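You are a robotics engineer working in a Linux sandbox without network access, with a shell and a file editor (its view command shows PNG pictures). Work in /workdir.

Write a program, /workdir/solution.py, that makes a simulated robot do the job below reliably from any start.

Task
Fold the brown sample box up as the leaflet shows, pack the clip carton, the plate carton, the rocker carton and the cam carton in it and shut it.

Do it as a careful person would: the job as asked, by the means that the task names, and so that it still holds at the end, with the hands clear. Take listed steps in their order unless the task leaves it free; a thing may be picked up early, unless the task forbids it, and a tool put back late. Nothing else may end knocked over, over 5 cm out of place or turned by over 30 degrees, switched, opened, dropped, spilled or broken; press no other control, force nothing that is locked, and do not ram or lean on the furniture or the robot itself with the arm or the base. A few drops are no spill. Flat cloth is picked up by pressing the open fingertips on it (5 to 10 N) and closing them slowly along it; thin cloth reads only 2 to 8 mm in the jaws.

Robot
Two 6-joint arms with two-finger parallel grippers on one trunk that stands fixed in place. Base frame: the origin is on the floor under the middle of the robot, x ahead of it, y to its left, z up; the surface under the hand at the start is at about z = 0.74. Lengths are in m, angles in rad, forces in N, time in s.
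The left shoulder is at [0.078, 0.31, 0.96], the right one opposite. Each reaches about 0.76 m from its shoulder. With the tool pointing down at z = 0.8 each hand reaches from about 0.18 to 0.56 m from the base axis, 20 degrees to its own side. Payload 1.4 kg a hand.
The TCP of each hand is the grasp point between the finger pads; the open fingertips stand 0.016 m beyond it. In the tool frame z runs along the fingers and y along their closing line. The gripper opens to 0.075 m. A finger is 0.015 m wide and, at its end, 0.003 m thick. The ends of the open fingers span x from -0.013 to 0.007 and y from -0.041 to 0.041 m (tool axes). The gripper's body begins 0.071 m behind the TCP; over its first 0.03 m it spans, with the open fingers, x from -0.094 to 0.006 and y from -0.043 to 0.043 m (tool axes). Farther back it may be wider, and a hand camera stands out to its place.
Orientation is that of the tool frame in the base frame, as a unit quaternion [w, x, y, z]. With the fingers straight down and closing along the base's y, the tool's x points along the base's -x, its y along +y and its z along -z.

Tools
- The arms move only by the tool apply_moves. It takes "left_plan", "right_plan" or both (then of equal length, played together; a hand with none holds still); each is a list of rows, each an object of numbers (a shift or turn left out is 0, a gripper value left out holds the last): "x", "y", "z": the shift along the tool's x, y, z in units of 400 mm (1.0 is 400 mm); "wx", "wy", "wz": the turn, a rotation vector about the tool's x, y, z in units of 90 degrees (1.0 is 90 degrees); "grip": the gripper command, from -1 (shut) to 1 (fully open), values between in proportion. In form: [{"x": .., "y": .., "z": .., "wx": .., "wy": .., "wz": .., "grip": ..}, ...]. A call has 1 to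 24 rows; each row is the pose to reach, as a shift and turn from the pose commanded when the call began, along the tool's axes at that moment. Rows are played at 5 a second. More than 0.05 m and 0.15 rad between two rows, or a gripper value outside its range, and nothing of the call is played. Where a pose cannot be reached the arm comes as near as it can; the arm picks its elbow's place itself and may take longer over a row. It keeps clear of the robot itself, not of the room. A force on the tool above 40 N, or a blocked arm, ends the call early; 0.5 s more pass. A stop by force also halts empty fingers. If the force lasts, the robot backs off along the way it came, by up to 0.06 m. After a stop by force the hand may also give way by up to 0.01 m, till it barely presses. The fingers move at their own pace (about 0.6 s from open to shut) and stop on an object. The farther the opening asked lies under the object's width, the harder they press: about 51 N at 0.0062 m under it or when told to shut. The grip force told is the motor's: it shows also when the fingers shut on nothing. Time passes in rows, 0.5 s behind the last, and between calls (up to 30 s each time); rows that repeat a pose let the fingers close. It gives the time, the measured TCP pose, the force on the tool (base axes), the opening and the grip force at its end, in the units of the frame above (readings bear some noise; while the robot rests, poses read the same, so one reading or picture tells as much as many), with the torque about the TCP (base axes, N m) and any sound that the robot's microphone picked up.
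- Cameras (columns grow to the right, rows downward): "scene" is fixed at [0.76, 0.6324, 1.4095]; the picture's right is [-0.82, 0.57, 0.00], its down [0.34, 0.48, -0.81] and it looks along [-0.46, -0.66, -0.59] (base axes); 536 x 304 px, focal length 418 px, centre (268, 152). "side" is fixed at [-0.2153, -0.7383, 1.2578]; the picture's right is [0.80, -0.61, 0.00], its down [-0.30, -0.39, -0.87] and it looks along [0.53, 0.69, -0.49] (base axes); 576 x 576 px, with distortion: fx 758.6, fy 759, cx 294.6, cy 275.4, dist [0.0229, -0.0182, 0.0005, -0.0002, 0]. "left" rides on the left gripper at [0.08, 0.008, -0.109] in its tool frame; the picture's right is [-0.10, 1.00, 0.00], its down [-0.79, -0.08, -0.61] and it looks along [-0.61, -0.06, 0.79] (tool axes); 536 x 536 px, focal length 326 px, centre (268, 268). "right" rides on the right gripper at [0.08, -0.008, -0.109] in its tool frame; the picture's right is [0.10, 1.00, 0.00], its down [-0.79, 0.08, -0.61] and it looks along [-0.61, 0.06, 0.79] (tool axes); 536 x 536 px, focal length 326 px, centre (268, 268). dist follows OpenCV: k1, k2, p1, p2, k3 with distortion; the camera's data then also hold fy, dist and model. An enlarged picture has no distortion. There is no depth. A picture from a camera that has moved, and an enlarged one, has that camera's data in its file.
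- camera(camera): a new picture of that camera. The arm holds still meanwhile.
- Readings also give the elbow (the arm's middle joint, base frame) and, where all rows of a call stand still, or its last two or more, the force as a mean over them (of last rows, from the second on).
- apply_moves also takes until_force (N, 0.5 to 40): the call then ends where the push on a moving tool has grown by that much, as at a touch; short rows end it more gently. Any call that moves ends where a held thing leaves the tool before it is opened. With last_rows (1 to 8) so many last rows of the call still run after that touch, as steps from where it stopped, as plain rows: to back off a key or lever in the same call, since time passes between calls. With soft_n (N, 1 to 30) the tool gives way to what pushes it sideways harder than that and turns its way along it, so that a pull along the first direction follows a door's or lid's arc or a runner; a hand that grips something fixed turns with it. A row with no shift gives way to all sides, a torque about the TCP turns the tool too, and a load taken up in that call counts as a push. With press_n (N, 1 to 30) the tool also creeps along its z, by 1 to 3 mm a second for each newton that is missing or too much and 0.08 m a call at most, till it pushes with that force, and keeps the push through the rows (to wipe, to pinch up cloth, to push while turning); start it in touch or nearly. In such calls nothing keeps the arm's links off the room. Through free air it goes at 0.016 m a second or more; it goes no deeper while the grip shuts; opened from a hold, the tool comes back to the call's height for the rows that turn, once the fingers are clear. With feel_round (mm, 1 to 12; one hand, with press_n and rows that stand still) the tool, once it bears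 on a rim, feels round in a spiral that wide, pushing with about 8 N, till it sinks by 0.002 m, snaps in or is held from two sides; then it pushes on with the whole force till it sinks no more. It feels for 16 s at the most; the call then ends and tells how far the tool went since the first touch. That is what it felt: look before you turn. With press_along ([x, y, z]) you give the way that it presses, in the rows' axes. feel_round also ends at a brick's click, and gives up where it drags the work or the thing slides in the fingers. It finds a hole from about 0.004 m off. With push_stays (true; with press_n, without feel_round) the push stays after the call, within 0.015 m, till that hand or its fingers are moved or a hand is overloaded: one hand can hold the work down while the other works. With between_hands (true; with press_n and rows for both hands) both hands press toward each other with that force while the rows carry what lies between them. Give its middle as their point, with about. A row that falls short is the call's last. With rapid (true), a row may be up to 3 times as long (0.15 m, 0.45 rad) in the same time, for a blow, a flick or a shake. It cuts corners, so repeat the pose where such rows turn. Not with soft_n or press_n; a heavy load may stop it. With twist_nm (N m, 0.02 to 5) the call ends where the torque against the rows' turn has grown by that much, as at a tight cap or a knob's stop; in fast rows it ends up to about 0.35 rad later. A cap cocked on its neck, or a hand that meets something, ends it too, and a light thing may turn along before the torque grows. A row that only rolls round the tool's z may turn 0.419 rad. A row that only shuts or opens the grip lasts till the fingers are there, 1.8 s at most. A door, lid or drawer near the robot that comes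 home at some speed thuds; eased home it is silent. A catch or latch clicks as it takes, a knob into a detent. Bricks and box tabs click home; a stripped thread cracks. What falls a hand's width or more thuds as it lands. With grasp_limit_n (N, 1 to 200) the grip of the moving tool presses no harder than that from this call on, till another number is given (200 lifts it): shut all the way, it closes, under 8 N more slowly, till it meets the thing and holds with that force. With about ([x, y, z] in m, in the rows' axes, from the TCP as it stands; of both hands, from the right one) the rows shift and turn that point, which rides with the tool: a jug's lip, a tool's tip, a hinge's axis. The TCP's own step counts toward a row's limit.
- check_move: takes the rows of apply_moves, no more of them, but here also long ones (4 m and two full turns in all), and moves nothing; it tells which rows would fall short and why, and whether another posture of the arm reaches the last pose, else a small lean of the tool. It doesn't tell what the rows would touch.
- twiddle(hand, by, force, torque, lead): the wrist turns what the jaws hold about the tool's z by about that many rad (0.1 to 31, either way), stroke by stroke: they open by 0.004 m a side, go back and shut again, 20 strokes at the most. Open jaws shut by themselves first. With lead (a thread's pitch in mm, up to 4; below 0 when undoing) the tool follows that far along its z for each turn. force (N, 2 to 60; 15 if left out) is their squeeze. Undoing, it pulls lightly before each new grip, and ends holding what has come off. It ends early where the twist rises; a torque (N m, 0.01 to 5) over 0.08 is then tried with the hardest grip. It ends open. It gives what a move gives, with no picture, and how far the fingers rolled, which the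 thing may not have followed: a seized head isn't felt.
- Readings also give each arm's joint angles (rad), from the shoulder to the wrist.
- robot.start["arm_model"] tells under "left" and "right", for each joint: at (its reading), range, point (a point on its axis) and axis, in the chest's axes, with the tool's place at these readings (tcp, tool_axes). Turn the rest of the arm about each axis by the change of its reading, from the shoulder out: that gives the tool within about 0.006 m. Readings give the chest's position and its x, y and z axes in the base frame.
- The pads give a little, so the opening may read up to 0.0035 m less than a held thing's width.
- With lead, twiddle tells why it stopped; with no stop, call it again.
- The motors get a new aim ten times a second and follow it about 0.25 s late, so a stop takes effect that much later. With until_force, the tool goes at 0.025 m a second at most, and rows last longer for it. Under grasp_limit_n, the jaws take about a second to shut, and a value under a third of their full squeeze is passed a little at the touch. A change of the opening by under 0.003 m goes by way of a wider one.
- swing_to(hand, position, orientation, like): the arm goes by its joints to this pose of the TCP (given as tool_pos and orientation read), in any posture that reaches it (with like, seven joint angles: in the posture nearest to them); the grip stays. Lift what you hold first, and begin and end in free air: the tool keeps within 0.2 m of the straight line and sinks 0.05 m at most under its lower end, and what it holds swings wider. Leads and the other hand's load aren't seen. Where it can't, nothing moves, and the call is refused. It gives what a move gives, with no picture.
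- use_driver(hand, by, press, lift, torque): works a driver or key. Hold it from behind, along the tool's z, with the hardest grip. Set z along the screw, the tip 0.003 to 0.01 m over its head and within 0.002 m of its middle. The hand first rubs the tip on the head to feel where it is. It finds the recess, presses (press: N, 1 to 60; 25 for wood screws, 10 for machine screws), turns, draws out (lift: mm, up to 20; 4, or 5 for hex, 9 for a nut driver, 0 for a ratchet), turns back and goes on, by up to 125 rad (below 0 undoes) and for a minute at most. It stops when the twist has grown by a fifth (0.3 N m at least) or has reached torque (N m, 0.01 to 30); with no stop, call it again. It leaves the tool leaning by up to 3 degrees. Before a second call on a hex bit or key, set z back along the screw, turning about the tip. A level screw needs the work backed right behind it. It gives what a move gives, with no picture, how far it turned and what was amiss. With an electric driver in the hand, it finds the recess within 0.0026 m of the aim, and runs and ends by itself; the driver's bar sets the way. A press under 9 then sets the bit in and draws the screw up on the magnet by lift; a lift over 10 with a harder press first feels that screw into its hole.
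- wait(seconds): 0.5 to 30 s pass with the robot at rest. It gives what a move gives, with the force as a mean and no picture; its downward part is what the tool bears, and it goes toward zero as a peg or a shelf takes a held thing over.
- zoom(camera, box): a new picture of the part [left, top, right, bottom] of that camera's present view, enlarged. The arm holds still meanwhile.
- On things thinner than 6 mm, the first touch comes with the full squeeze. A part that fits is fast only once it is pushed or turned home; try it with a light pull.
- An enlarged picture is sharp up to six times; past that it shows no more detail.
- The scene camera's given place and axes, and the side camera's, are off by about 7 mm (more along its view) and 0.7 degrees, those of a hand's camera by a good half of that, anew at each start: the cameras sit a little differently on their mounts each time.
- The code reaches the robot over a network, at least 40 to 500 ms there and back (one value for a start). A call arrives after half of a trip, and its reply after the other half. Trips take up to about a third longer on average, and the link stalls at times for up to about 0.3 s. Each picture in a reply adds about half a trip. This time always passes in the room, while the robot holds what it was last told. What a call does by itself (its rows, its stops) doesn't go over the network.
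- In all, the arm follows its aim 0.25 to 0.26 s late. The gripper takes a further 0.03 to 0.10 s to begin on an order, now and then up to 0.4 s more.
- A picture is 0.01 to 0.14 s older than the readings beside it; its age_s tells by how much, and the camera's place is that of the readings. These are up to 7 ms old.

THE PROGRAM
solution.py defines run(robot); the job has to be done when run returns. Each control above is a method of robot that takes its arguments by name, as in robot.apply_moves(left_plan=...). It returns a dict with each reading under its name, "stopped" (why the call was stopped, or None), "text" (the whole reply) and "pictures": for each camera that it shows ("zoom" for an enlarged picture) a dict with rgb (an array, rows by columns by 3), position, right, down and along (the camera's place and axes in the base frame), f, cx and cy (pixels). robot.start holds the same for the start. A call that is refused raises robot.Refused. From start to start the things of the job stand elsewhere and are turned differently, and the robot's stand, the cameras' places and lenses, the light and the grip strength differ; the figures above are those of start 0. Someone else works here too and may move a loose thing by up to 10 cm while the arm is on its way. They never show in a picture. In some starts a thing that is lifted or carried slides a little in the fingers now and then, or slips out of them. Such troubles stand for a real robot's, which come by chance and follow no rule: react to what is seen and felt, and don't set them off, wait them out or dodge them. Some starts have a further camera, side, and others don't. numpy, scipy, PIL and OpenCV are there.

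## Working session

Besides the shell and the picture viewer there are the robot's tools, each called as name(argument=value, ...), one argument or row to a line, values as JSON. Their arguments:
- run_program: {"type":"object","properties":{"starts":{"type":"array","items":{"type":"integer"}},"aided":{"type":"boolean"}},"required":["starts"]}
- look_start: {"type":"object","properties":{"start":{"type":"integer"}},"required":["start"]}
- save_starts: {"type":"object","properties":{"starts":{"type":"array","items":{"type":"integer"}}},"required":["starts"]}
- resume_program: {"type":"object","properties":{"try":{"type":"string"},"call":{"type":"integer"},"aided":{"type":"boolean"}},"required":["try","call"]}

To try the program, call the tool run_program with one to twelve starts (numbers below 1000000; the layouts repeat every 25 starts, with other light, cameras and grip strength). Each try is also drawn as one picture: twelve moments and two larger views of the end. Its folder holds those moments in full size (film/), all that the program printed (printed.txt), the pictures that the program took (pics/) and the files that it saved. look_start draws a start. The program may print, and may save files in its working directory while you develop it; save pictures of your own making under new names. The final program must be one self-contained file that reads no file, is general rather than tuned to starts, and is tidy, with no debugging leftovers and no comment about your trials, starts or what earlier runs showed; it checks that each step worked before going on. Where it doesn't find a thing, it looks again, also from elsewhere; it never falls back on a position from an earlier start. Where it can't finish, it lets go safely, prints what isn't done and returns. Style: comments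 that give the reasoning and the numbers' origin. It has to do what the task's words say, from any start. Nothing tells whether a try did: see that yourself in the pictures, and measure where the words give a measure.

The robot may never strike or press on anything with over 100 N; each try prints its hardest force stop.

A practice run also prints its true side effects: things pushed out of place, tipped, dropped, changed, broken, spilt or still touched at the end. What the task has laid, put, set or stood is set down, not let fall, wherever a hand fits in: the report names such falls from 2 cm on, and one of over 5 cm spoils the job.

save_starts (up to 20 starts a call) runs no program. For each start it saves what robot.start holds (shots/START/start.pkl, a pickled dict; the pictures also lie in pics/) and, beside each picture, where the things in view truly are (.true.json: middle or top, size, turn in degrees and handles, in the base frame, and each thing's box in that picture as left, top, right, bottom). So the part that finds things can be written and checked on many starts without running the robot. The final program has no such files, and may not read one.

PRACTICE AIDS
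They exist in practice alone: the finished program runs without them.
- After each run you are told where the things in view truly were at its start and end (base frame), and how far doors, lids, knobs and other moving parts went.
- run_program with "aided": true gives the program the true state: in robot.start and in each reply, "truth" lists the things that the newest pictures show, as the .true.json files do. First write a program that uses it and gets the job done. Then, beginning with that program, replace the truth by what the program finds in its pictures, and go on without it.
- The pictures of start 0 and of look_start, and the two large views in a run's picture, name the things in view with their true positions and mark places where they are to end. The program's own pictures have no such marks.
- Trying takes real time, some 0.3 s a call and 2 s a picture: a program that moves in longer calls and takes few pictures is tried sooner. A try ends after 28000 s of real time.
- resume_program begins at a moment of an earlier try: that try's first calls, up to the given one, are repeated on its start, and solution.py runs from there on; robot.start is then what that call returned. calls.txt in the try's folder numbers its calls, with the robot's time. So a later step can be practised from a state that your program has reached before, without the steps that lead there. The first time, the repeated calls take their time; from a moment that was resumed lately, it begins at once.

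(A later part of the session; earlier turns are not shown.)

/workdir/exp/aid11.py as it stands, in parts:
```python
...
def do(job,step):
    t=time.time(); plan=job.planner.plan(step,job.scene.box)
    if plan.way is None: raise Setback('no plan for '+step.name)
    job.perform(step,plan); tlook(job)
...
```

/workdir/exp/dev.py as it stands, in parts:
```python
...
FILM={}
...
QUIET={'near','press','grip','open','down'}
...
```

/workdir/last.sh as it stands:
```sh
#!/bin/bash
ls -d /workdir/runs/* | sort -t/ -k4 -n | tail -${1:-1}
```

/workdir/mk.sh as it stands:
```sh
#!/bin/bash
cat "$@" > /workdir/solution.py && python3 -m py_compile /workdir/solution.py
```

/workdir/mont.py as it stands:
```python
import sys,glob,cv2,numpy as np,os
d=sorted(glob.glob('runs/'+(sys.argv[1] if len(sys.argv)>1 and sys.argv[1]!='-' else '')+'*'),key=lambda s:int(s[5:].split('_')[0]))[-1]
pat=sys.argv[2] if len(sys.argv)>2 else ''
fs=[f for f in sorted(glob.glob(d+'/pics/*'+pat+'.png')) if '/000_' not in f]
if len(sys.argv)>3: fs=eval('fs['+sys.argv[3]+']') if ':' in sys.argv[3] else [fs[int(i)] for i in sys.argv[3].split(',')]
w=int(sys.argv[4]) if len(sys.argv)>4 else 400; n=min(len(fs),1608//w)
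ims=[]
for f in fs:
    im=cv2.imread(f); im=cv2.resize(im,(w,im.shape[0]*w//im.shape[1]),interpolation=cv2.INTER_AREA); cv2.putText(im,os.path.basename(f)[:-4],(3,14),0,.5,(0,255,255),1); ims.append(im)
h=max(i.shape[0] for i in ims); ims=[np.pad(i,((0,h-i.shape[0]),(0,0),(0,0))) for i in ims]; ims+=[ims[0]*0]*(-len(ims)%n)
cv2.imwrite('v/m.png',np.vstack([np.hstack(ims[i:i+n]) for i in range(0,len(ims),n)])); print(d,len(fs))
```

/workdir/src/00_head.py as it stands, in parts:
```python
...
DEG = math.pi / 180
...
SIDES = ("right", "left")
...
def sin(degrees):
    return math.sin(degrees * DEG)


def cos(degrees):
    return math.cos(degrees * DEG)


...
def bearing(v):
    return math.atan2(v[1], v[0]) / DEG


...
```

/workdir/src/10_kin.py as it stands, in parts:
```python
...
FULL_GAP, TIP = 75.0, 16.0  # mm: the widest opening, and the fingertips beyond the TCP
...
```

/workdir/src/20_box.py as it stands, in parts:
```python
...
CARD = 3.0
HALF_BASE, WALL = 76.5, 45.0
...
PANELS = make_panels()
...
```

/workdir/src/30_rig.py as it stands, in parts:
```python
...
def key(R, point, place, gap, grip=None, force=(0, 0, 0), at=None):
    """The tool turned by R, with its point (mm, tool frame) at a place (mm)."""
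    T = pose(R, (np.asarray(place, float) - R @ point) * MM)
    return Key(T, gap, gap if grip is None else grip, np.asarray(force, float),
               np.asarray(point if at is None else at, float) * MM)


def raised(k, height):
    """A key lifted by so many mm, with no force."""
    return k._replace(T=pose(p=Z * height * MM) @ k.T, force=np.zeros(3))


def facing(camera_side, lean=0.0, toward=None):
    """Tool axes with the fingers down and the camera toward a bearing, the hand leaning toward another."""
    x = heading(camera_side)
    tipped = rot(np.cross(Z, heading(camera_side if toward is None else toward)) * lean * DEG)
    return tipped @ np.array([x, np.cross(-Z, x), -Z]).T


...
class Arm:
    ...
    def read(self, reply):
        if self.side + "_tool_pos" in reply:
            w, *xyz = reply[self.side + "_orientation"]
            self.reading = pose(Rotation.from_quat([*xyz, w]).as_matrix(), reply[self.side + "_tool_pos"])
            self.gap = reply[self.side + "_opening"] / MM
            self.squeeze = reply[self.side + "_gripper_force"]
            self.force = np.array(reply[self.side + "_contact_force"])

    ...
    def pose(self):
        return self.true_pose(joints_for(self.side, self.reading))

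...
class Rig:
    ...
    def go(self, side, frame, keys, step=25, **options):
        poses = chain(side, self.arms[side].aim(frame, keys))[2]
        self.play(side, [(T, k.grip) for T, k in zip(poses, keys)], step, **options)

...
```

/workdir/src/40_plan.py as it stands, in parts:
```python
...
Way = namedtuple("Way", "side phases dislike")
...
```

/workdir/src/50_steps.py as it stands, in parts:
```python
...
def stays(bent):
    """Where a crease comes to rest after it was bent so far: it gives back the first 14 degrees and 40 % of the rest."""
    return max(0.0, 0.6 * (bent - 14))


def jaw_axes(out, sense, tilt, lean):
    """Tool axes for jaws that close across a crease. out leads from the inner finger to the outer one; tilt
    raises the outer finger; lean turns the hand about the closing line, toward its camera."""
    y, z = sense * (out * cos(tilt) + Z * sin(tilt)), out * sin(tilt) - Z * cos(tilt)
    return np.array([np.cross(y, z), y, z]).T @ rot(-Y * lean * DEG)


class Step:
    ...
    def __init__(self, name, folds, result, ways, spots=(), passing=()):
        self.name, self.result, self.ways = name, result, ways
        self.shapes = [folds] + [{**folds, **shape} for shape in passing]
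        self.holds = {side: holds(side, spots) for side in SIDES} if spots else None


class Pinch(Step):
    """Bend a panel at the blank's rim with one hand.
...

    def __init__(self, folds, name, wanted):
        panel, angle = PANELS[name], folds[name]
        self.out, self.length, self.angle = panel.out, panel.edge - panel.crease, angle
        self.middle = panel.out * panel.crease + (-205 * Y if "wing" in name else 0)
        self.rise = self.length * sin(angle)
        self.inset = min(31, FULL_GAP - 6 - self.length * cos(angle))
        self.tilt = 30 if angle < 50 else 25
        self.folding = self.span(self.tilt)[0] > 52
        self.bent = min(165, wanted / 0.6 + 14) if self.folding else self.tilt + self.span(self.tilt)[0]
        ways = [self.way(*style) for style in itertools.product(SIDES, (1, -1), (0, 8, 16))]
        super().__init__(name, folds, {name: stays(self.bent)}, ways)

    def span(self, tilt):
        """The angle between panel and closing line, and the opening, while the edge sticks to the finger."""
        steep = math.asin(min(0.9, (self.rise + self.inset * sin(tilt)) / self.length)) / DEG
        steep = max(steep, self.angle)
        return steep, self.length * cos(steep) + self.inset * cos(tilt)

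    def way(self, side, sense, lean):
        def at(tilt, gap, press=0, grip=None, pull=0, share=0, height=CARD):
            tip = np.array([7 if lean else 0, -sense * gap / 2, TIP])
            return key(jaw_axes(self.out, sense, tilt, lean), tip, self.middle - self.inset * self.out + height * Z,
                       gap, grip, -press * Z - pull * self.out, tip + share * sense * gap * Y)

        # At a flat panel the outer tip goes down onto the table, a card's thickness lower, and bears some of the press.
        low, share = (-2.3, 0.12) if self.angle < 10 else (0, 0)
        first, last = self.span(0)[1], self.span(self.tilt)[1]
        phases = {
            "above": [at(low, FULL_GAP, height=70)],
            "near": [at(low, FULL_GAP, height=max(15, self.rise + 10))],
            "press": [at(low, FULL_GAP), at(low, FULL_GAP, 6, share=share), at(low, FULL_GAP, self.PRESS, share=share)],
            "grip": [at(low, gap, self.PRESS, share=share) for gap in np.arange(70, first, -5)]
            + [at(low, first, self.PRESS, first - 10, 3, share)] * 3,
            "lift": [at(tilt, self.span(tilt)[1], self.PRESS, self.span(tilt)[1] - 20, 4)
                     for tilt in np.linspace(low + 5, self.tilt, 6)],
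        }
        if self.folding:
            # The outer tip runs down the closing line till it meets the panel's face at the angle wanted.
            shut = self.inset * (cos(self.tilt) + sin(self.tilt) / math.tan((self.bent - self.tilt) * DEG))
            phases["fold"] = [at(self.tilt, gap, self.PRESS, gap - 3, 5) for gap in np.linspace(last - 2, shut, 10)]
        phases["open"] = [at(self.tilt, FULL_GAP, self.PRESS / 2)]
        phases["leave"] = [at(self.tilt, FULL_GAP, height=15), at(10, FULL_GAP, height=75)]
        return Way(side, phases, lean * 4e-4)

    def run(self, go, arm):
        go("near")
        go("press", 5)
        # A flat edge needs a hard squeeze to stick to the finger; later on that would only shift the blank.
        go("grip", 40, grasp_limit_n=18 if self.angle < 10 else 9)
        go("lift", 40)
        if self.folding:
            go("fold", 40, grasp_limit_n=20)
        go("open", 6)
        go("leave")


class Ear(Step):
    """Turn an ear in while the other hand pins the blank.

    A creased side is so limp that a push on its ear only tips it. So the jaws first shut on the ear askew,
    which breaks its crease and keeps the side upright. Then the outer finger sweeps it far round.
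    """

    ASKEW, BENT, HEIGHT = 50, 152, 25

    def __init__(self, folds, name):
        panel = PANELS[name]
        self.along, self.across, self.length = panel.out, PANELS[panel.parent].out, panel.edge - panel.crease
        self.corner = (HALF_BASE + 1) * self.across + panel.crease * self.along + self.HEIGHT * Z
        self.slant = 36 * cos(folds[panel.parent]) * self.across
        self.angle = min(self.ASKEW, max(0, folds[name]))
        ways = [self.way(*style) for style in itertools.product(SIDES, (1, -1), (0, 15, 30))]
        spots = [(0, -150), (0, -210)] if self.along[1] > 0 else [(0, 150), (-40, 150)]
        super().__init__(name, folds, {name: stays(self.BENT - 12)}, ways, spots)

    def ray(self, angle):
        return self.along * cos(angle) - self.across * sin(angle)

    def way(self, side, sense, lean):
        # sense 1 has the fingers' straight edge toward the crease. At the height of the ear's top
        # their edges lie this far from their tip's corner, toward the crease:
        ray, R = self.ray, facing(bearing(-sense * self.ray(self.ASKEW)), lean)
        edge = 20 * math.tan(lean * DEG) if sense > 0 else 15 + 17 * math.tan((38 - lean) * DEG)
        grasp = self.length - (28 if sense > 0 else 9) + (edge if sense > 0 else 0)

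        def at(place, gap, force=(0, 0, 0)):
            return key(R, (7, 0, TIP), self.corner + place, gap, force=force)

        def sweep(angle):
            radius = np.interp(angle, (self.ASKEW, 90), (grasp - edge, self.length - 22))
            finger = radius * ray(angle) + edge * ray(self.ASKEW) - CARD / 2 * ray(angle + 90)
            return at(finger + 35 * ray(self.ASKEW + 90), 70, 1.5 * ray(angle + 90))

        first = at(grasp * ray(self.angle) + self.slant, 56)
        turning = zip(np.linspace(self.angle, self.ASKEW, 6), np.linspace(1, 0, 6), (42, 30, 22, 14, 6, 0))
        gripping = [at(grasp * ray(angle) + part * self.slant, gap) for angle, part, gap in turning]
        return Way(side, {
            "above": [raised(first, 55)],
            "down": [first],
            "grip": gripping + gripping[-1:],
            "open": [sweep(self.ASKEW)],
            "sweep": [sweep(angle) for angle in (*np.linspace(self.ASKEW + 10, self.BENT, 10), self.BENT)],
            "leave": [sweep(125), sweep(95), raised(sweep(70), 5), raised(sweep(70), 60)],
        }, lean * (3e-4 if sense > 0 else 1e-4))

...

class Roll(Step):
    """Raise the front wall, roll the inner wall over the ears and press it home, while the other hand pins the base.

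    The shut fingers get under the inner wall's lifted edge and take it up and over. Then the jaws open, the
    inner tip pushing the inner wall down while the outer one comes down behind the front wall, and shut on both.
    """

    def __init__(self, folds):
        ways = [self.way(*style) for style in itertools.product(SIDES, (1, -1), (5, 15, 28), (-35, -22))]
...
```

View /workdir/v/m.png

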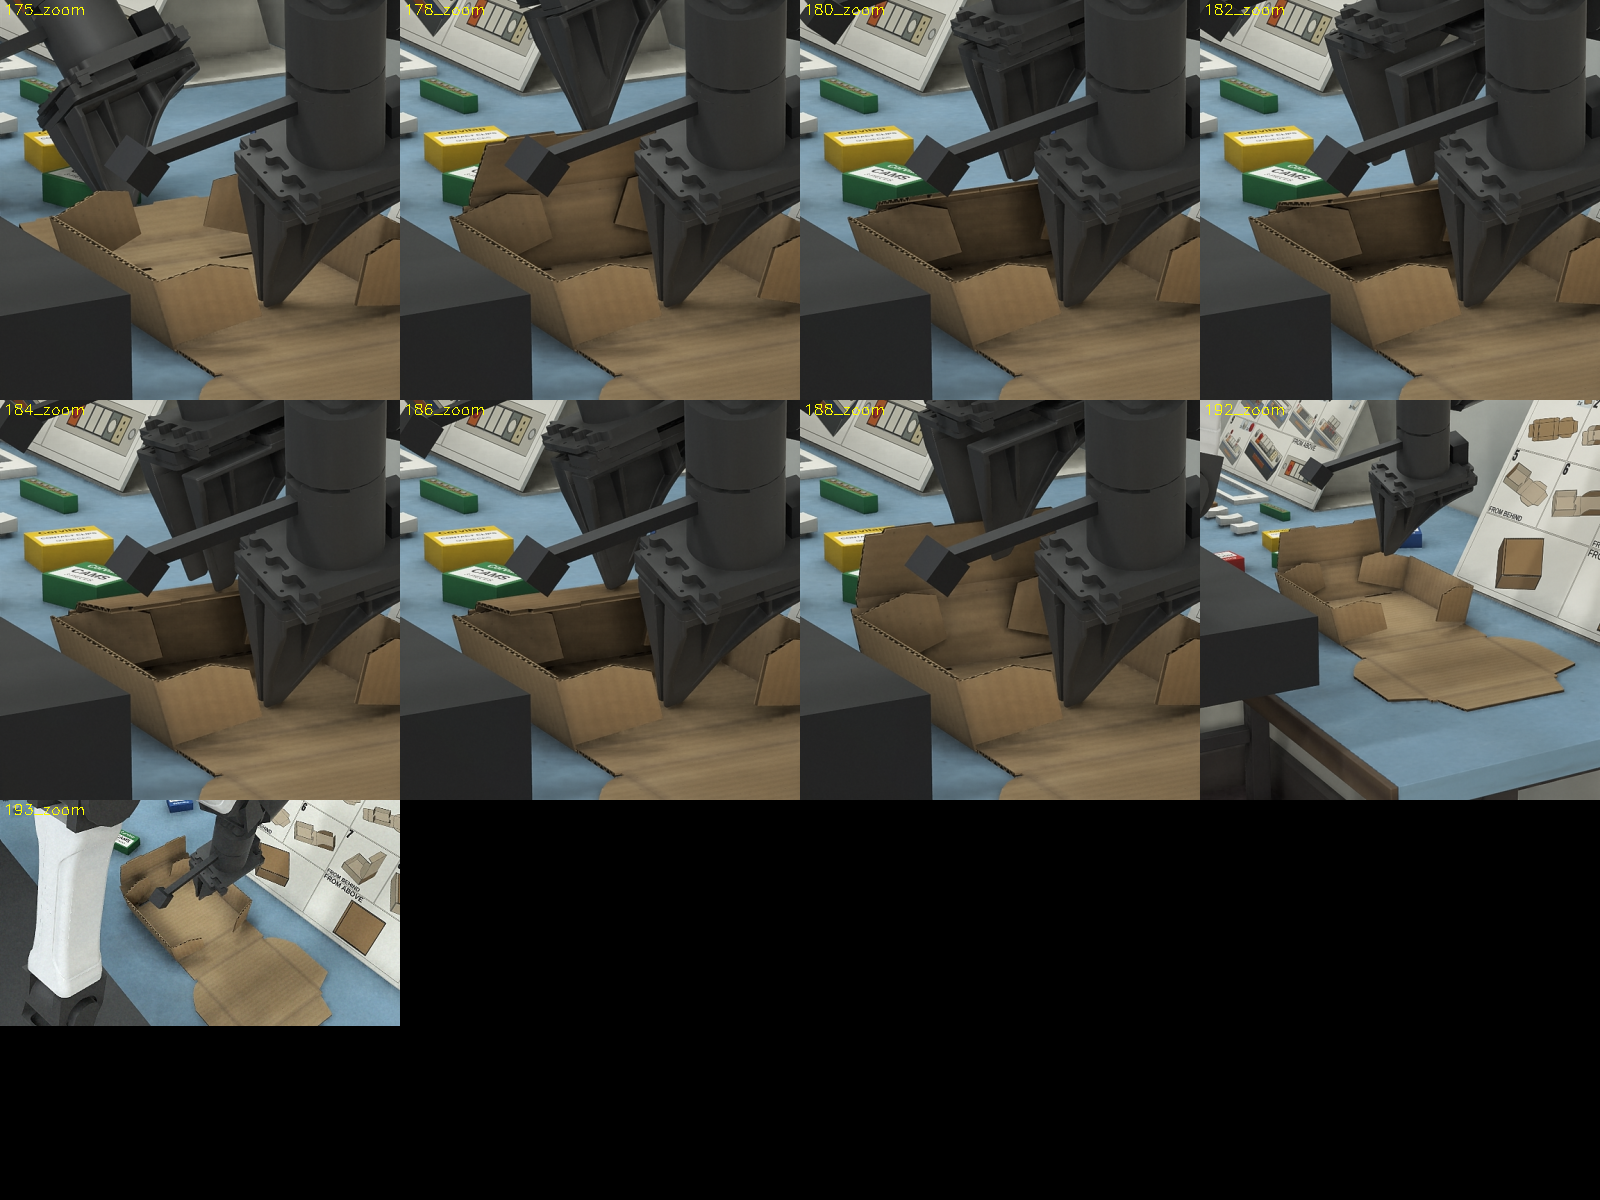

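```bash
cd /workdir && python3 - <<'E'
import re
s=open('src/50_steps.py').read()
old=s[s.index("    def __init__(self, folds, name, wanted):"):s.index("    def span(self, tilt):")]
new='''    def __init__(self, folds, name, wanted):
        panel, angle = PANELS[name], folds[name]
        crease = PANELS["wall top"].crease if name == "inner wall" else panel.crease
        self.out, self.length, self.angle = panel.out, panel.edge - crease, angle
        self.middle = panel.out * crease + (-205 * Y if "wing" in name else 0)
        self.rise = self.length * sin(angle)
        self.inset = min(self.length + 6, FULL_GAP - 5 - self.length * cos(angle))
        self.passes = self.inset > self.length + 3  # the edge can swing past the inner finger
        if not self.passes:
            self.inset = min(31, self.inset)
        self.tilt = 30 if angle < 50 else 25
        self.folding = self.span(self.tilt)[0] > 52
        self.bent = self.tilt + self.span(self.tilt)[0]
        if self.folding:
            self.bent = min(178 if self.passes else 135, wanted / 0.6 + 14)
        ways = [self.way(*style) for style in itertools.product(SIDES, (1, -1), (0, 8, 16))]
        super().__init__(name, folds, {name: stays(self.bent)}, ways)

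'''
s=s.replace(old,new)
old=s[s.index("            shut = self.inset * (cos"):s.index("        return Way(side, phases, lean * 4e-4)")]
new='''            shut = self.inset * (cos(self.tilt) + sin(self.tilt) / math.tan((min(self.bent, 150) - self.tilt) * DEG))
            phases["fold"] = [at(self.tilt, gap, self.PRESS, gap - 3, 5) for gap in np.linspace(last - 2, shut, 10)]
        tilt = self.tilt
        if self.bent > 150:
            # From there it comes down on the panel.
            tilt = math.atan2(CARD + (self.inset - shut) * math.tan((180 - self.bent) * DEG), shut) / DEG
            phases["fold"] += [at(t, shut - 3, self.PRESS, share=0.3) for t in (*np.linspace(self.tilt, tilt, 5), tilt)]
            phases["fold"] += phases["fold"][-1:] * 4
            phases["ease"] = [at(self.tilt, shut, self.PRESS)]
        phases["open"] = [at(self.tilt, FULL_GAP, self.PRESS / 2)]
        phases["leave"] = [at(self.tilt, FULL_GAP, height=15), at(10, FULL_GAP, height=75)]
'''
s=s.replace(old,new)
s=s.replace('''            go("fold", 40, grasp_limit_n=20)
''','''            go("fold", 40, grasp_limit_n=20)
        if self.bent > 150:
            go("ease")
''')
s=s.replace("ASKEW, BENT, HEIGHT = 50, 152, 25","ASKEW, SWEPT, HEIGHT = 50, 125, 25").replace("{name: stays(self.BENT - 12)}","{name: 92}")
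old=s[s.index("        first = at(grasp * ray(self.angle) + self.slant, 56)"):s.index("class Roll(Step):")]
new='''        def nip(angle, outside=3):
            """The inner finger behind the ear, the outer one so far outside the side."""
            finger = (self.length - 20) * ray(angle) - CARD / 2 * ray(angle + 90)
            gap = outside - finger @ self.across
            return key(facing(bearing(-sense * self.along), lean), (7, 0, TIP),
                       self.corner + finger + edge * self.along + gap / 2 * self.across, gap,
                       force=-1.5 * sin(angle) * self.along)

        first = at(grasp * ray(self.angle) + self.slant, 56)
        turning = zip(np.linspace(self.angle, self.ASKEW, 6), np.linspace(1, 0, 6), (42, 30, 22, 14, 6, 0))
        gripping = [at(grasp * ray(angle) + part * self.slant, gap) for angle, part, gap in turning]
        behind = nip(90, 12)
        behind = behind._replace(T=pose(p=self.along * 0.045) @ behind.T, force=np.zeros(3))
        return Way(side, {
            "above": [raised(first, 55)],
            "down": [first],
            "grip": gripping + gripping[-1:],
            "open": [sweep(self.ASKEW)],
            "sweep": [sweep(angle) for angle in (*np.linspace(self.ASKEW + 10, self.SWEPT, 7), self.SWEPT)],
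            "hop": [sweep(90), raised(sweep(55), 5), raised(sweep(55), 40), raised(behind, 40), behind],
            "nip": [nip(90, 12)] + [nip(angle) for angle in (105, 120, 135, 150, 165, 176, 176, 176, 176)],
            "leave": [nip(150), nip(120), nip(90), behind, raised(behind, 55)],
        }, lean * (3e-4 if sense > 0 else 1e-4))

    def run(self, go, arm):
        go("down", 15)
        go("grip", grasp_limit_n=15)
        go("open", 6)
        go("sweep")
        go("hop")
        go("nip", 15)
        go("leave")


'''
s=s.replace(old,new)
open('src/50_steps.py','w').write(s)
E
cat > exp/e10.py <<'E'
def main(job):
    f=job.scene.folds
    for n in ('left side','right side'):
        for i in range(4):
            if f[n]<86:
                s=Pinch(dict(f),n,98); do(job,s)
                if s.passes: break
    for n in ('left back ear','right back ear','left front ear','right front ear'): do(job,Ear(dict(f),n))
    do(job,Pinch(dict(f),'inner wall',20))
    QUIET.clear()
    for p in ('under','raise','over','open','tuck','shut','leave'): FILM[p]=('side',(0,76,40),0.25)
    do(job,Roll(dict(f)))
E
./mk.sh src/*.py exp/dev.py exp/aid11.py exp/e10.py && python3 mock.py 11 "{'left side':75,'right side':81}" "(0.38,-0.123,0)"
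```

```text
0s Pinch Lside room 29 Rcam -90 lean 0>-180 | 
22s Pinch Rside room 28 Rcam -90 lean 0>-180 | 
43s Ear Lback ear room 34 Rcam -140 lean 0>-180 | Lcam -135 lean 0>-180
75s Ear Rback ear room 20 Rcam 140 lean 0>-180 | Lcam 90 lean 0>-180
104s Ear Lfront ear room 43 Lcam 140 lean 30>140 | Rcam 135 lean 0>-180
133s Ear Rfront ear room 40 Lcam 40 lean 0>-180 | Rcam 180 lean 0>-180
161s Pinch inner wall room 29 Rcam -180 lean 8>164 | 
179s Roll front wall room 14 Lcam -171 lean 38>115 | Rcam 178 lean 22>-120
cpu 1.5262033939361572
```

resume_program(
  try="019_start11",
  call=62,
  aided=true,
)

```text
start 11: the program ran to its end; ended at 403 s after 125 calls; force stops 0; side effects: none; picture: runs/027_start11/film.png
truly, at the start (base frame, m): brown sample box middle [0.326, -0.135, 0.741], turned 179.0 degrees; clip carton middle [0.424, 0.205, 0.75], turned -6.0 degrees; brown sample box inside top [0.326, -0.136, 0.743], turned 179.0 degrees; plate carton middle [0.568, 0.138, 0.75], turned 155.0 degrees; rocker carton middle [0.296, 0.133, 0.75], turned -175.0 degrees; cam carton middle [0.393, 0.101, 0.75], turned -72.0 degrees; brown sample box right front ear middle [0.228, -0.032, 0.741], turned to -0.0 degrees (shut 90.0, open 0.0); rocker middle [0.405, 0.303, 0.747], turned -84.0 degrees; brown sample box front wall middle [0.327, -0.035, 0.741], turned to -0.0 degrees (shut 90.0, open 0.0); brown sample box wall top middle [0.328, -0.01, 0.741], turned to -0.0 degrees (shut 90.0, open 0.0); dimmer knob middle [0.33, 0.35, 0.747], turned -90.0 degrees; brown sample box right side middle [0.227, -0.134, 0.741], turned to 0.0 degrees (shut 90.0, open 0.0); brown sample box inner wall middle [0.328, 0.016, 0.741], turned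 to 0.0 degrees (shut 90.0, open 0.0); rocker middle [0.405, 0.359, 0.747], turned -94.0 degrees; lamp lens middle [0.33, 0.41, 0.746], turned -90.0 degrees; rocker middle [0.405, 0.415, 0.747], turned -87.0 degrees
truly, at the end (base frame, m): brown sample box middle [0.371, -0.128, 0.741], turned 178.0 degrees; clip carton middle [0.424, 0.205, 0.75], turned -6.0 degrees; brown sample box inside top [0.371, -0.13, 0.743], turned 178.0 degrees; plate carton middle [0.568, 0.138, 0.75], turned 155.0 degrees; rocker carton middle [0.296, 0.133, 0.75], turned -175.0 degrees; cam carton middle [0.393, 0.1, 0.75], turned -72.0 degrees; brown sample box right back ear middle [0.309, -0.212, 0.768], turned to 61.0 degrees (shut 90.0, open 0.0); brown sample box left back ear middle [0.428, -0.214, 0.769], turned to 64.3 degrees (shut 90.0, open 0.0); brown sample box back wall middle [0.368, -0.227, 0.742], turned to 0.1 degrees (shut 90.0, open 0.0); brown sample box right side middle [0.289, -0.126, 0.764], turned to 76.6 degrees (shut 90.0, open 0.0); brown sample box left side middle [0.453, -0.13, 0.764], turned to 76.1 degrees (shut 90.0, open 0.0); brown sample box right front ear middle [0.319, -0.047, 0.77], turned to 77.4 degrees (shut 90.0, open 0.0); brown sample box inner wall middle [0.374, -0.023, 0.805], turned to 33.8 degrees (shut 90.0, open 0.0); brown sample box left front ear middle [0.428, -0.05, 0.77], turned to 77.1 degrees (shut 90.0, open 0.0); brown sample box front wall middle [0.374, -0.038, 0.76], turned to 52.6 degrees (shut 90.0, open 0.0); brown sample box wall top middle [0.374, -0.022, 0.78], turned to 9.1 degrees (shut 90.0, open 0.0)
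truly, parts that move: brown sample box right front ear turns from 90 (shut) to 0 (open) degrees: -0 at the start, -13 to 123.5 on the way, 77.4 at the end; brown sample box front wall turns from 90 (shut) to 0 (open) degrees: -0 at the start, -0.5 to 96.6 on the way, 52.6 at the end; brown sample box wall top turns from 90 (shut) to 0 (open) degrees: -0 at the start, -0.5 to 21 on the way, 9.1 at the end; brown sample box right side turns from 90 (shut) to 0 (open) degrees: 0 at the start, 0 to 139.8 on the way, 76.6 at the end; brown sample box inner wall turns from 90 (shut) to 0 (open) degrees: 0 at the start, -0.1 to 59.7 on the way, 33.8 at the end; brown sample box right back ear turns from 90 (shut) to 0 (open) degrees: -0.7 at the start, -13 to 121.4 on the way, 61 at the end; brown sample box back wall turns from 90 (shut) to 0 (open) degrees: 0.1 at the start, -0.5 to 0.2 on the way, 0.1 at the end; brown sample box left side turns from 90 (shut) to 0 (open) degrees: 74.7 at the start, 61.2 to 135.9 on the way, 76.1 at the end
```

```bash
cd /workdir && cat $(./last.sh)/log.txt; python3 mont.py - '' -9:-1 400
```

```text
  look [ 0.38  -0.123] -1 10 {Rside: 81, Lside: 75}
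168s Pinch Lside room 29 Rcam -90 lean 0>-180 | 
   lift: err [-15.  -1.  -6.] gap 40/58 sq 0 F [ 3.  2. 22.] box [1. 1. 1.] -1 0 {Lside: 132}
   fold: err [14.  2. -1.] gap 28/28 sq 3 F [-0. -0. 17.] box [-0.  1.  1.] -1 0 {Lside: 136, Lback ear: -4, Lfront ear: -4}
   ease: err [ 9.  1. -3.] gap 31/31 sq 0 F [ 5. -0. 16.] box [-0.  1.  1.] 0 0 {Lside: 118, Lback ear: -1, Lfront ear: -1}
   leave: err [-1.  1.  1.] gap 75/75 sq 0 F [-4. -2. -0.] box [-9. -1.  2.] 0 0 {Lside: 79}
  look [ 0.371 -0.124] -1 10 {}
191s Pinch Rside room 28 Rcam -90 lean 0>-180 | 
   lift: err [ 8. -0. -5.] gap 37/53 sq 9 F [-7. -2. 20.] box [-1.  1.  1.] 0 0 {Rside: 137, Rback ear: -4, Rfront ear: -4}
   fold: err [-15.  -1.  -0.] gap 29/28 sq 3 F [ 0.  1. 22.] box [-1.  1.  1.] 0 0 {Rside: 140, Rback ear: -13, Rfront ear: -13}
   ease: err [-12.  -1.  -2.] gap 31/31 sq 0 F [-2.  1. 20.] box [-0.  1.  1.] 0 0 {Rside: 121, Rback ear: -3, Rfront ear: -3}
   leave: err [-0.  1. -2.] gap 75/75 sq 0 F [ 3.  2. -0.] box [-0.  0.  1.] 0 0 {Rside: 83}
  look [ 0.371 -0.124] -1 10 {}
213s Ear Lback ear room 34 Rcam -140 lean 0>-180 | Lcam -135 lean 0>-180
   sweep: err [8. 1. 2.] gap 70/70 sq 1 F [-0. -2.  0.] box [-0.  0.  2.] 0 0 {Lside: 84, Lback ear: 127}
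   hop: err [0. 2. 3.] gap 43/44 sq 0 F [0. 1. 2.] box [-0.  0.  2.] 0 0 {Lside: 80, Lback ear: 65}
   nip: err [ -7. -27.   7.] gap 13/7 sq 1 F [-4. -6.  2.] box [-0.  0.  1.] 0 0 {Lside: 84, Lback ear: 95}
   leave: err [-1. -1. -3.] gap 44/44 sq 0 F [-4. -1. -1.] box [-0.  0.  1.] 0 0 {Lside: 80, Lback ear: 65}
  look [ 0.371 -0.124] -1 10 {}
246s Ear Rback ear room 17 Rcam 140 lean 0>-180 | Lcam 90 lean 0>-180
   sweep: err [-3. -0.  1.] gap 70/70 sq 1 F [-0. -2.  0.] box [-0.  0.  2.] 0 0 {Rback ear: 121}
   hop: err [ 0. -0.  3.] gap 43/44 sq 0 F [1. 0. 1.] box [-0.  0.  2.] 0 0 {Rside: 81, Rback ear: 61}
   nip: err [-17. -29.  -6.] gap 5/7 sq 6 F [ 1. -7.  2.] box [-1.  1.  1.] 0 0 {Rside: 63, Rback ear: 103}
   leave: err [-2.  0. -3.] gap 44/44 sq 0 F [ 1.  0. -2.] box [-1.  1.  2.] 0 0 {Rside: 83, Rback ear: 61}
  look [ 0.37  -0.123] -1 10 {}
278s Ear Lfront ear room 40 Lcam 140 lean 30>140 | Rcam 135 lean 0>-180
   sweep: err [ 6. -5.  6.] gap 70/70 sq 0 F [0. 1. 0.] box [-0.  0.  2.] 0 0 {Lside: 73, Lfront ear: 120}
   hop: err [ 0. -1.  4.] gap 50/50 sq 0 F [ 1.  1. -0.] box [-0.  0.  2.] 0 0 {Lfront ear: 61}
   nip: err [10. 30.  2.] gap 16/7 sq 2 F [-6.  9.  3.] box [-0.  0.  1.] 0 0 {Lside: 61, Lfront ear: 105}
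   leave: err [-3.  1. -5.] gap 50/50 sq 0 F [-0. -0. -2.] box [-0.  0.  1.] 0 0 {Lfront ear: 62}
  look [ 0.37  -0.123] -1 10 {}
311s Ear Rfront ear room 37 Lcam 40 lean 15>40 | Rcam 90 lean 0>-180
   sweep: err [-4. -3.  2.] gap 70/70 sq 0 F [-5.  7. -0.] box [-0.  0.  1.] 0 0 {Rside: 87, Rfront ear: 124, Lside: 80}
   hop: err [-1. -1.  3.] gap 50/50 sq 0 F [0. 0. 0.] box [-0.  0.  2.] 0 0 {Rfront ear: 62}
   nip: err [ 0. 34.  8.] gap 9/7 sq 2 F [1. 3. 5.] box [-0.  0.  1.] 0 0 {Rfront ear: 96}
   leave: err [-2.  1. -4.] gap 50/50 sq 0 F [-1. -0. -2.] box [-0.  0.  1.] 0 0 {Rfront ear: 64}
  look [ 0.37  -0.123] -1 10 {}
341s Pinch inner wall room 30 Rcam -180 lean 8>164 | 
   lift: err [-6. -4. -5.] gap 58/66 sq 7 F [-1.  5. 19.] box [2. 1. 2.] -1 0 {Rside: 83, wall top: 13, inner wall: 36, Lfront ear: 58}
   leave: err [1. 0. 1.] gap 75/75 sq 0 F [-4. -3. -0.] box [ 1. -5.  2.] -1 0 {wall top: 1, inner wall: 13}
  look [ 0.371 -0.128] -2 8 {}
361s Roll front wall room 19 Lcam -171 lean 38>115 | Rcam 178 lean 22>-120
   down: err [ 3. -4. 10.] gap 4/3 sq 0 F [-1.  1.  4.] box [-0.  0.  1.] 0 0 {}
   under: err [-1.  6.  1.] gap 4/3 sq 0 F [-3.  4.  2.] box [-0.  0.  1.] 0 0 {}
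   raise: err [  0. -12.   9.] gap 4/3 sq 0 F [-4.  4.  1.] box [-0.  0.  1.] 0 0 {Rside: 72, Rfront ear: 87, front wall: 84, wall top: 11, Lside: 68, inner wall: 27, Lfront ear: 87}
   over: err [-0. -7. 10.] gap 4/3 sq 0 F [-4.  7.  6.] box [-0.  0.  1.] 0 0 {Rfront ear: 112, front wall: 97, wall top: 19, Lside: 72, inner wall: 46, Lfront ear: 113}
   open: err [-0. -9.  7.] gap 56/56 sq 0 F [1. 0. 6.] box [-0.  0.  1.] 0 0 {Rfront ear: 114, inner wall: 50, Lfront ear: 115}
   tuck: err [  2. -14.  33.] gap 34/34 sq 0 F [ 0. -1. 12.] box [-0.  0.  1.] 0 0 {Rside: 75, Rfront ear: 116, Lside: 74, inner wall: 56}
   shut: err [  5. -26.  38.] gap 0/10 sq 42 F [-1. -2. 10.] box [-0.  0.  1.] 0 0 {Rfront ear: 114, front wall: 95, wall top: 21, Lside: 76, inner wall: 60}
   leave: err [-1.  3. -7.] gap 40/40 sq 0 F [-4.  3. -1.] box [-0.  0.  1.] 0 0 {Rside: 77, Rfront ear: 80, front wall: 59, wall top: 10, inner wall: 36, Lfront ear: 80}
  look [ 0.371 -0.128] -2 10 {Rfront ear: 77, front wall: 53, inner wall: 34, Lfront ear: 77}
runs/027_start11 8
```

View /workdir/v/m.png

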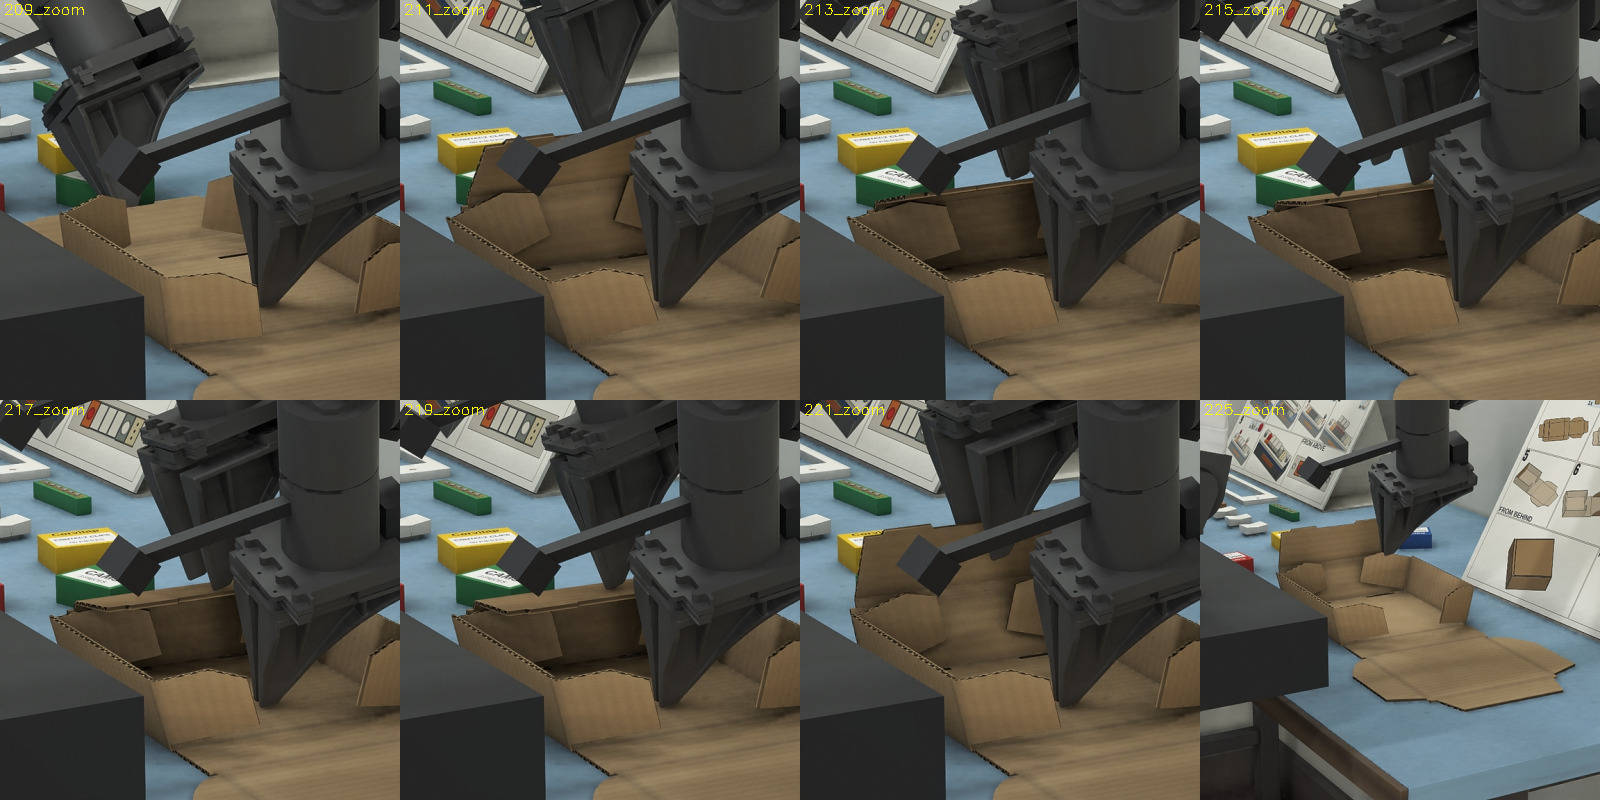

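```bash
cd /workdir && python3 - <<'E'
import re
s=open('src/50_steps.py').read()
old=s[s.index("            shut = self.inset * (cos"):s.index('        phases["open"] = [at(self.tilt, FULL_GAP, self.PRESS / 2)]')]
new='''            shut = self.inset * (cos(self.tilt) + sin(self.tilt) / math.tan((self.bent - self.tilt) * DEG))
            phases["fold"] = [at(self.tilt, gap, self.PRESS, gap - 3, 5) for gap in np.linspace(last - 2, shut, 10)]
        if self.bent > 140:
            phases["fold"] = [at(self.tilt, gap, 28, gap - 3, 7, share) for gap, share in zip(np.linspace(38, shut, 6), np.linspace(0.1, 0.45, 6))]
        if self.folding:
            phases["dwell"] = phases["fold"][-1:] * 24
'''
s=s.replace(old,new)
s=s.replace("min(178 if self.passes","min(160 if self.passes")
s=s.replace('''        if self.bent > 150:
            go("ease")
''','''            go("dwell")
''')
old=s[s.index("        def nip(angle, outside=3):"):s.index("        first = at(grasp * ray(self.angle)")]
new='''        def nip(past, inside, outside, push=0):
            """The fingers astride the side, so far from it, and so far past the ear's crease."""
            place = self.corner + (edge - past) * self.along + (outside - inside) / 2 * self.across
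            return key(facing(bearing(-sense * self.along), lean), (7, 0, TIP), place, inside + outside,
                       force=-push * self.along)

'''
s=s.replace(old,new)
s=s.replace('''        behind = nip(90, 12)
        behind = behind._replace(T=pose(p=self.along * 0.045) @ behind.T, force=np.zeros(3))
''','''        behind, far = nip(-35, 34, 12), self.length - 20
''')
s=s.replace('''[nip(90, 12)] + [nip(angle) for angle in (105, 120, 135, 150, 165, 176, 176, 176, 176)],''','''[nip(0, 34, 6, 1.5), nip(far - 12, 30, 2, 2), nip(far - 4, 24, 2, 2), nip(far - 4, 24, 2, 2)],
            "shut": [nip(far, 16, 2, 1), nip(far, 10, 2)] + [nip(far, 6, 2)] * 6,''')
s=s.replace("[nip(150), nip(120), nip(90), behind,","[nip(far - 12, 26, 2), nip(0, 34, 6), behind,")
s=s.replace('''        go("nip", 15)
''','''        go("nip", 10)
        go("shut")
''')
old=s[s.index("class Roll(Step):"):]
new='''class Raise(Step):
    """Break the front wall's crease: take the standing inner wall and lead it up and in, the base being pinned."""

    def __init__(self, folds):
        ways = [self.way(*style) for style in itertools.product(SIDES, (1, -1), (0, 15, 30), (0, -15))]
        super().__init__("front wall", folds, {"front wall": stays(92)}, ways, [(0, -30), (0, -15), (0, -150)])

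    @staticmethod
    def way(side, sense, lean, tilt):
        def at(angle, gap, grip=None, pull=0, ahead=0):
            place = (0, HALF_BASE + 49 * cos(angle) - 24 * sin(tilt) + ahead, 49 * sin(angle) + 26)
            return key(jaw_axes(Y, sense, tilt, lean), (7, 0, TIP), place, gap, grip,
                       pull * (Z * cos(angle) - Y * sin(angle)))

        return Way(side, {
            "above": [raised(at(0, 60, ahead=15), 55)],
            "down": [at(0, 60, ahead=15)],
            "grip": [at(0, 3, 0, ahead=3)] * 3,
            "raise": [at(angle, 3, 0, np.interp(angle, (15, 50), (5, 2.5))) for angle in (*range(0, 91, 10), 90)],
            "leave": [at(70, 30), at(60, 60), raised(at(60, 60), 40)],
        }, lean * 2e-4 - tilt * 3e-4)

    def run(self, go, arm):
        go("down")
        go("grip", 6, grasp_limit_n=30)
        go("raise", 10)
        go("leave", 15)


class Roll(Step):
    """Roll the inner wall over the ears and press it home, while the other hand pins the base.

    The inner finger pushes the inner wall over and down while the outer one comes down behind the
    front wall. Then the jaws shut on both.
    """

    def __init__(self, folds):
        ways = [self.way(*style) for style in itertools.product(SIDES, (1, -1), (0, 15, 28))]
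        result = {name: 90 for name in PANELS if "front" in name or "side" in name or name in ("wall top", "inner wall")}
        super().__init__("inner wall", folds, result, ways, [(0, -150), (0, -210)])

    @staticmethod
    def way(side, sense, lean):
        def at(ahead, height, gap, force=(0, 0), grip=None):
            return key(jaw_axes(Y, sense, 0, lean), (7, -sense * gap / 2, TIP), (0, HALF_BASE + ahead, height),
                       gap, grip, (0, *force))

        return Way(side, {
            "above": [at(65, 110, 30)],
            "down": [at(65, 58, 30)],
            "over": [at(20, 58, 40, (-1, 0)), at(-32, 56, 66, (-1, -1))],
            "tuck": [at(-32, 36, 64, (0, -3))],
            "close": [at(-32, 33, 42, (0, -4))],
            "push": [at(-28, 22, 32, (0, -4))],
            "shut": [at(-8.5, 18, 10)] + [at(-8.5, 18, 10, grip=0)] * 2,
            "leave": [at(-23, 18, 40), at(-23, 80, 40)],
        }, lean * 2e-4)

    def run(self, go, arm):
        go("down")
        go("over", 10)
        go("tuck", 5)
        go("close", 4)
        go("push", 4)
        go("shut", 4, grasp_limit_n=40)
        go("leave")


'''
s=s.replace(old,new)
open('src/50_steps.py','w').write(s)
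E
cat > exp/e10.py <<'E'
def main(job):
    f=job.scene.folds
    QUIET.update(['hop','sweep'])
    for n in ('left side','right side'):
        for i in range(4):
            if f[n]<86:
                s=Pinch(dict(f),n,98); do(job,s)
                if s.passes: break
    for n in ('left back ear','right back ear','left front ear','right front ear'): do(job,Ear(dict(f),n))
    for i in range(5):
        g=dict(f); g['inner wall']+=g['wall top']; s=Pinch(g,'inner wall',70); do(job,s)
        if s.folding: break
    QUIET.clear()
    for p in ('raise','over','tuck','close','push','shut','leave'): FILM[p]=('side',(0,76,40),0.25)
    do(job,Raise(dict(f)))
    do(job,Roll(dict(f)))
E
./mk.sh src/*.py exp/dev.py exp/aid11.py exp/e10.py && python3 mock.py 11 "{'left side':75,'right side':81}" "(0.38,-0.123,0)"
```

```text
0s Pinch Lside room 29 Rcam -90 lean 0>-180 | 
27s Pinch Rside room 28 Rcam -90 lean 0>-180 | 
52s Ear Lback ear room 29 Rcam -140 lean 0>-180 | Lcam -135 lean 0>-180
85s Ear Rback ear room 20 Rcam 140 lean 0>-180 | Lcam 90 lean 0>-180
116s Ear Lfront ear room 41 Lcam 140 lean 30>140 | Rcam 135 lean 0>-180
146s Ear Rfront ear room 33 Lcam 40 lean 0>-180 | Rcam 180 lean 0>-180
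176s Pinch inner wall room 23 Rcam -180 lean 8>164 | 
193s Pinch inner wall room 24 Rcam 180 lean 8>-180 | 
209s Pinch inner wall room 25 Rcam 180 lean 8>-180 | 
225s Pinch inner wall room 27 Rcam 180 lean 16>-180 | 
250s Raise front wall room 39 Lcam 180 lean 15>-180 | Rcam 90 lean 0>-180
271s Roll inner wall room 11 Lcam 180 lean 15>-180 | Rcam 90 lean 0>-180
cpu 1.9812185764312744
```

resume_program(
  try="019_start11",
  call=62,
  aided=true,
)

```text
start 11: the program ran to its end; ended at 182 s after 10 calls; force stops 0; side effects: sample box left side is still touched; picture: runs/028_start11/film.png
truly, at the start (base frame, m): brown sample box middle [0.326, -0.135, 0.741], turned 179.0 degrees; clip carton middle [0.424, 0.205, 0.75], turned -6.0 degrees; brown sample box inside top [0.326, -0.136, 0.743], turned 179.0 degrees; plate carton middle [0.568, 0.138, 0.75], turned 155.0 degrees; rocker carton middle [0.296, 0.133, 0.75], turned -175.0 degrees; cam carton middle [0.393, 0.101, 0.75], turned -72.0 degrees; brown sample box right front ear middle [0.228, -0.032, 0.741], turned to -0.0 degrees (shut 90.0, open 0.0); rocker middle [0.405, 0.303, 0.747], turned -84.0 degrees; brown sample box front wall middle [0.327, -0.035, 0.741], turned to -0.0 degrees (shut 90.0, open 0.0); brown sample box wall top middle [0.328, -0.01, 0.741], turned to -0.0 degrees (shut 90.0, open 0.0); dimmer knob middle [0.33, 0.35, 0.747], turned -90.0 degrees; brown sample box right side middle [0.227, -0.134, 0.741], turned to 0.0 degrees (shut 90.0, open 0.0); brown sample box inner wall middle [0.328, 0.016, 0.741], turned to 0.0 degrees (shut 90.0, open 0.0); rocker middle [0.405, 0.359, 0.747], turned -94.0 degrees; lamp lens middle [0.33, 0.41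, 0.746], turned -90.0 degrees; rocker middle [0.405, 0.415, 0.747], turned -87.0 degrees
truly, at the end (base frame, m): brown sample box middle [0.38, -0.123, 0.741], turned 178.0 degrees; clip carton middle [0.424, 0.205, 0.75], turned -6.0 degrees; brown sample box inside top [0.38, -0.124, 0.743], turned 178.0 degrees; plate carton middle [0.568, 0.138, 0.75], turned 155.0 degrees; rocker carton middle [0.296, 0.133, 0.75], turned -175.0 degrees; cam carton middle [0.393, 0.101, 0.75], turned -72.0 degrees; brown sample box left side middle [0.443, -0.124, 0.76], turned to 126.9 degrees (shut 90.0, open 0.0); brown sample box left back ear middle [0.443, -0.223, 0.761], turned to -7.4 degrees (shut 90.0, open 0.0); brown sample box left front ear middle [0.448, -0.023, 0.762], turned to -7.2 degrees (shut 90.0, open 0.0); brown sample box front wall middle [0.383, -0.023, 0.742], turned to 0.2 degrees (shut 90.0, open 0.0); brown sample box back wall middle [0.377, -0.222, 0.741], turned to 0.1 degrees (shut 90.0, open 0.0); brown sample box right side middle [0.3, -0.12, 0.764], turned to 81.1 degrees (shut 90.0, open 0.0); brown sample box wall top middle [0.383, 0.003, 0.742], turned to -0.1 degrees (shut 90.0, open 0.0); brown sample box inner wall middle [0.384, 0.028, 0.742], turned to -0.1 degrees (shut 90.0, open 0.0); brown sample box right back ear middle [0.297, -0.219, 0.763], turned to -0.7 degrees (shut 90.0, open 0.0); brown sample box right front ear middle [0.302, -0.019, 0.764], turned to -0.7 degrees (shut 90.0, open 0.0)
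truly, parts that move: brown sample box right front ear turns from 90 (shut) to 0 (open) degrees: -0 at the start, -0.7 to -0 on the way, -0.7 at the end; brown sample box front wall turns from 90 (shut) to 0 (open) degrees: -0 at the start, -0 to 0.3 on the way, 0.2 at the end; brown sample box wall top turns from 90 (shut) to 0 (open) degrees: -0 at the start, -0.1 to -0 on the way, -0.1 at the end; brown sample box right side turns from 90 (shut) to 0 (open) degrees: 0 at the start, 0 to 81.1 on the way, 81.1 at the end; brown sample box inner wall turns from 90 (shut) to 0 (open) degrees: 0 at the start, -0.1 to 0 on the way, -0.1 at the end; brown sample box right back ear turns from 90 (shut) to 0 (open) degrees: -0.7 at the start, -0.7 to -0.7 on the way, -0.7 at the end; brown sample box back wall turns from 90 (shut) to 0 (open) degrees: 0.1 at the start, 0.1 to 0.1 on the way, 0.1 at the end; brown sample box left side turns from 90 (shut) to 0 (open) degrees: 74.7 at the start, 74.7 to 133.2 on the way, 126.9 at the end
```

```bash
cd /workdir && cat $(./last.sh)/log.txt; python3 mont.py - '' -12: 400
```

```text
  look [ 0.38  -0.123] -1 10 {Rside: 81, Lside: 75}
168s Pinch Lside room 29 Rcam -90 lean 0>-180 | 
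   lift: err [-16.  -1.  -6.] gap 40/58 sq 0 F [ 3.  2. 21.] box [-0. -0.  1.] -1 0 {Lside: 133}
  NOTE stopped in row 7 (Rhand): the arm was blocked (hand on something outside); the commanded pose is now the measured one
SETBACK stopped in row 7 (Rhand): the arm was blocked (hand on something outside); the commanded pose is now the measured one
runs/028_start11 4
```

View /workdir/v/m.png

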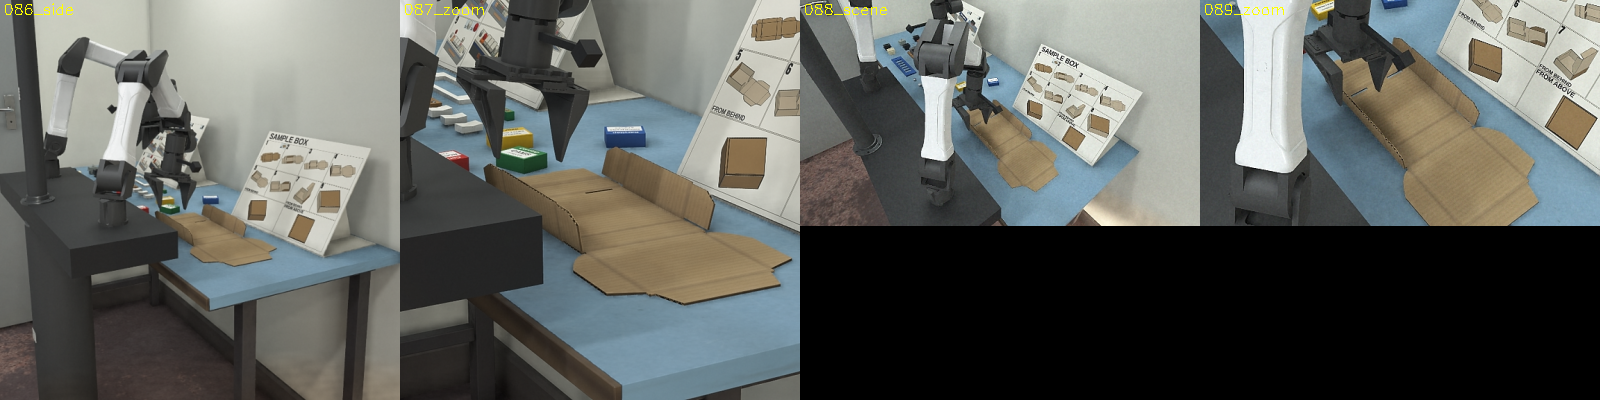

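```bash
cd /workdir && python3 - <<'E'
s=open('src/50_steps.py').read()
old=s[s.index("        if self.bent > 140:"):s.index('        phases["open"] = [at(self.tilt, FULL_GAP, self.PRESS / 2)]')]
new='''            if self.passes: phases["fold"] = phases["lift"][-1:]
            phases["dwell"] = phases["fold"][-1:] * (120 if self.passes else 5)
'''
s=s.replace(old,new)
open('src/50_steps.py','w').write(s)
E
sed -i "s/for n in ('left side','right side'):/for n in ('left side',):/" exp/e10.py
./mk.sh src/*.py exp/dev.py exp/aid11.py exp/e10.py
```

```text
(no output)
```

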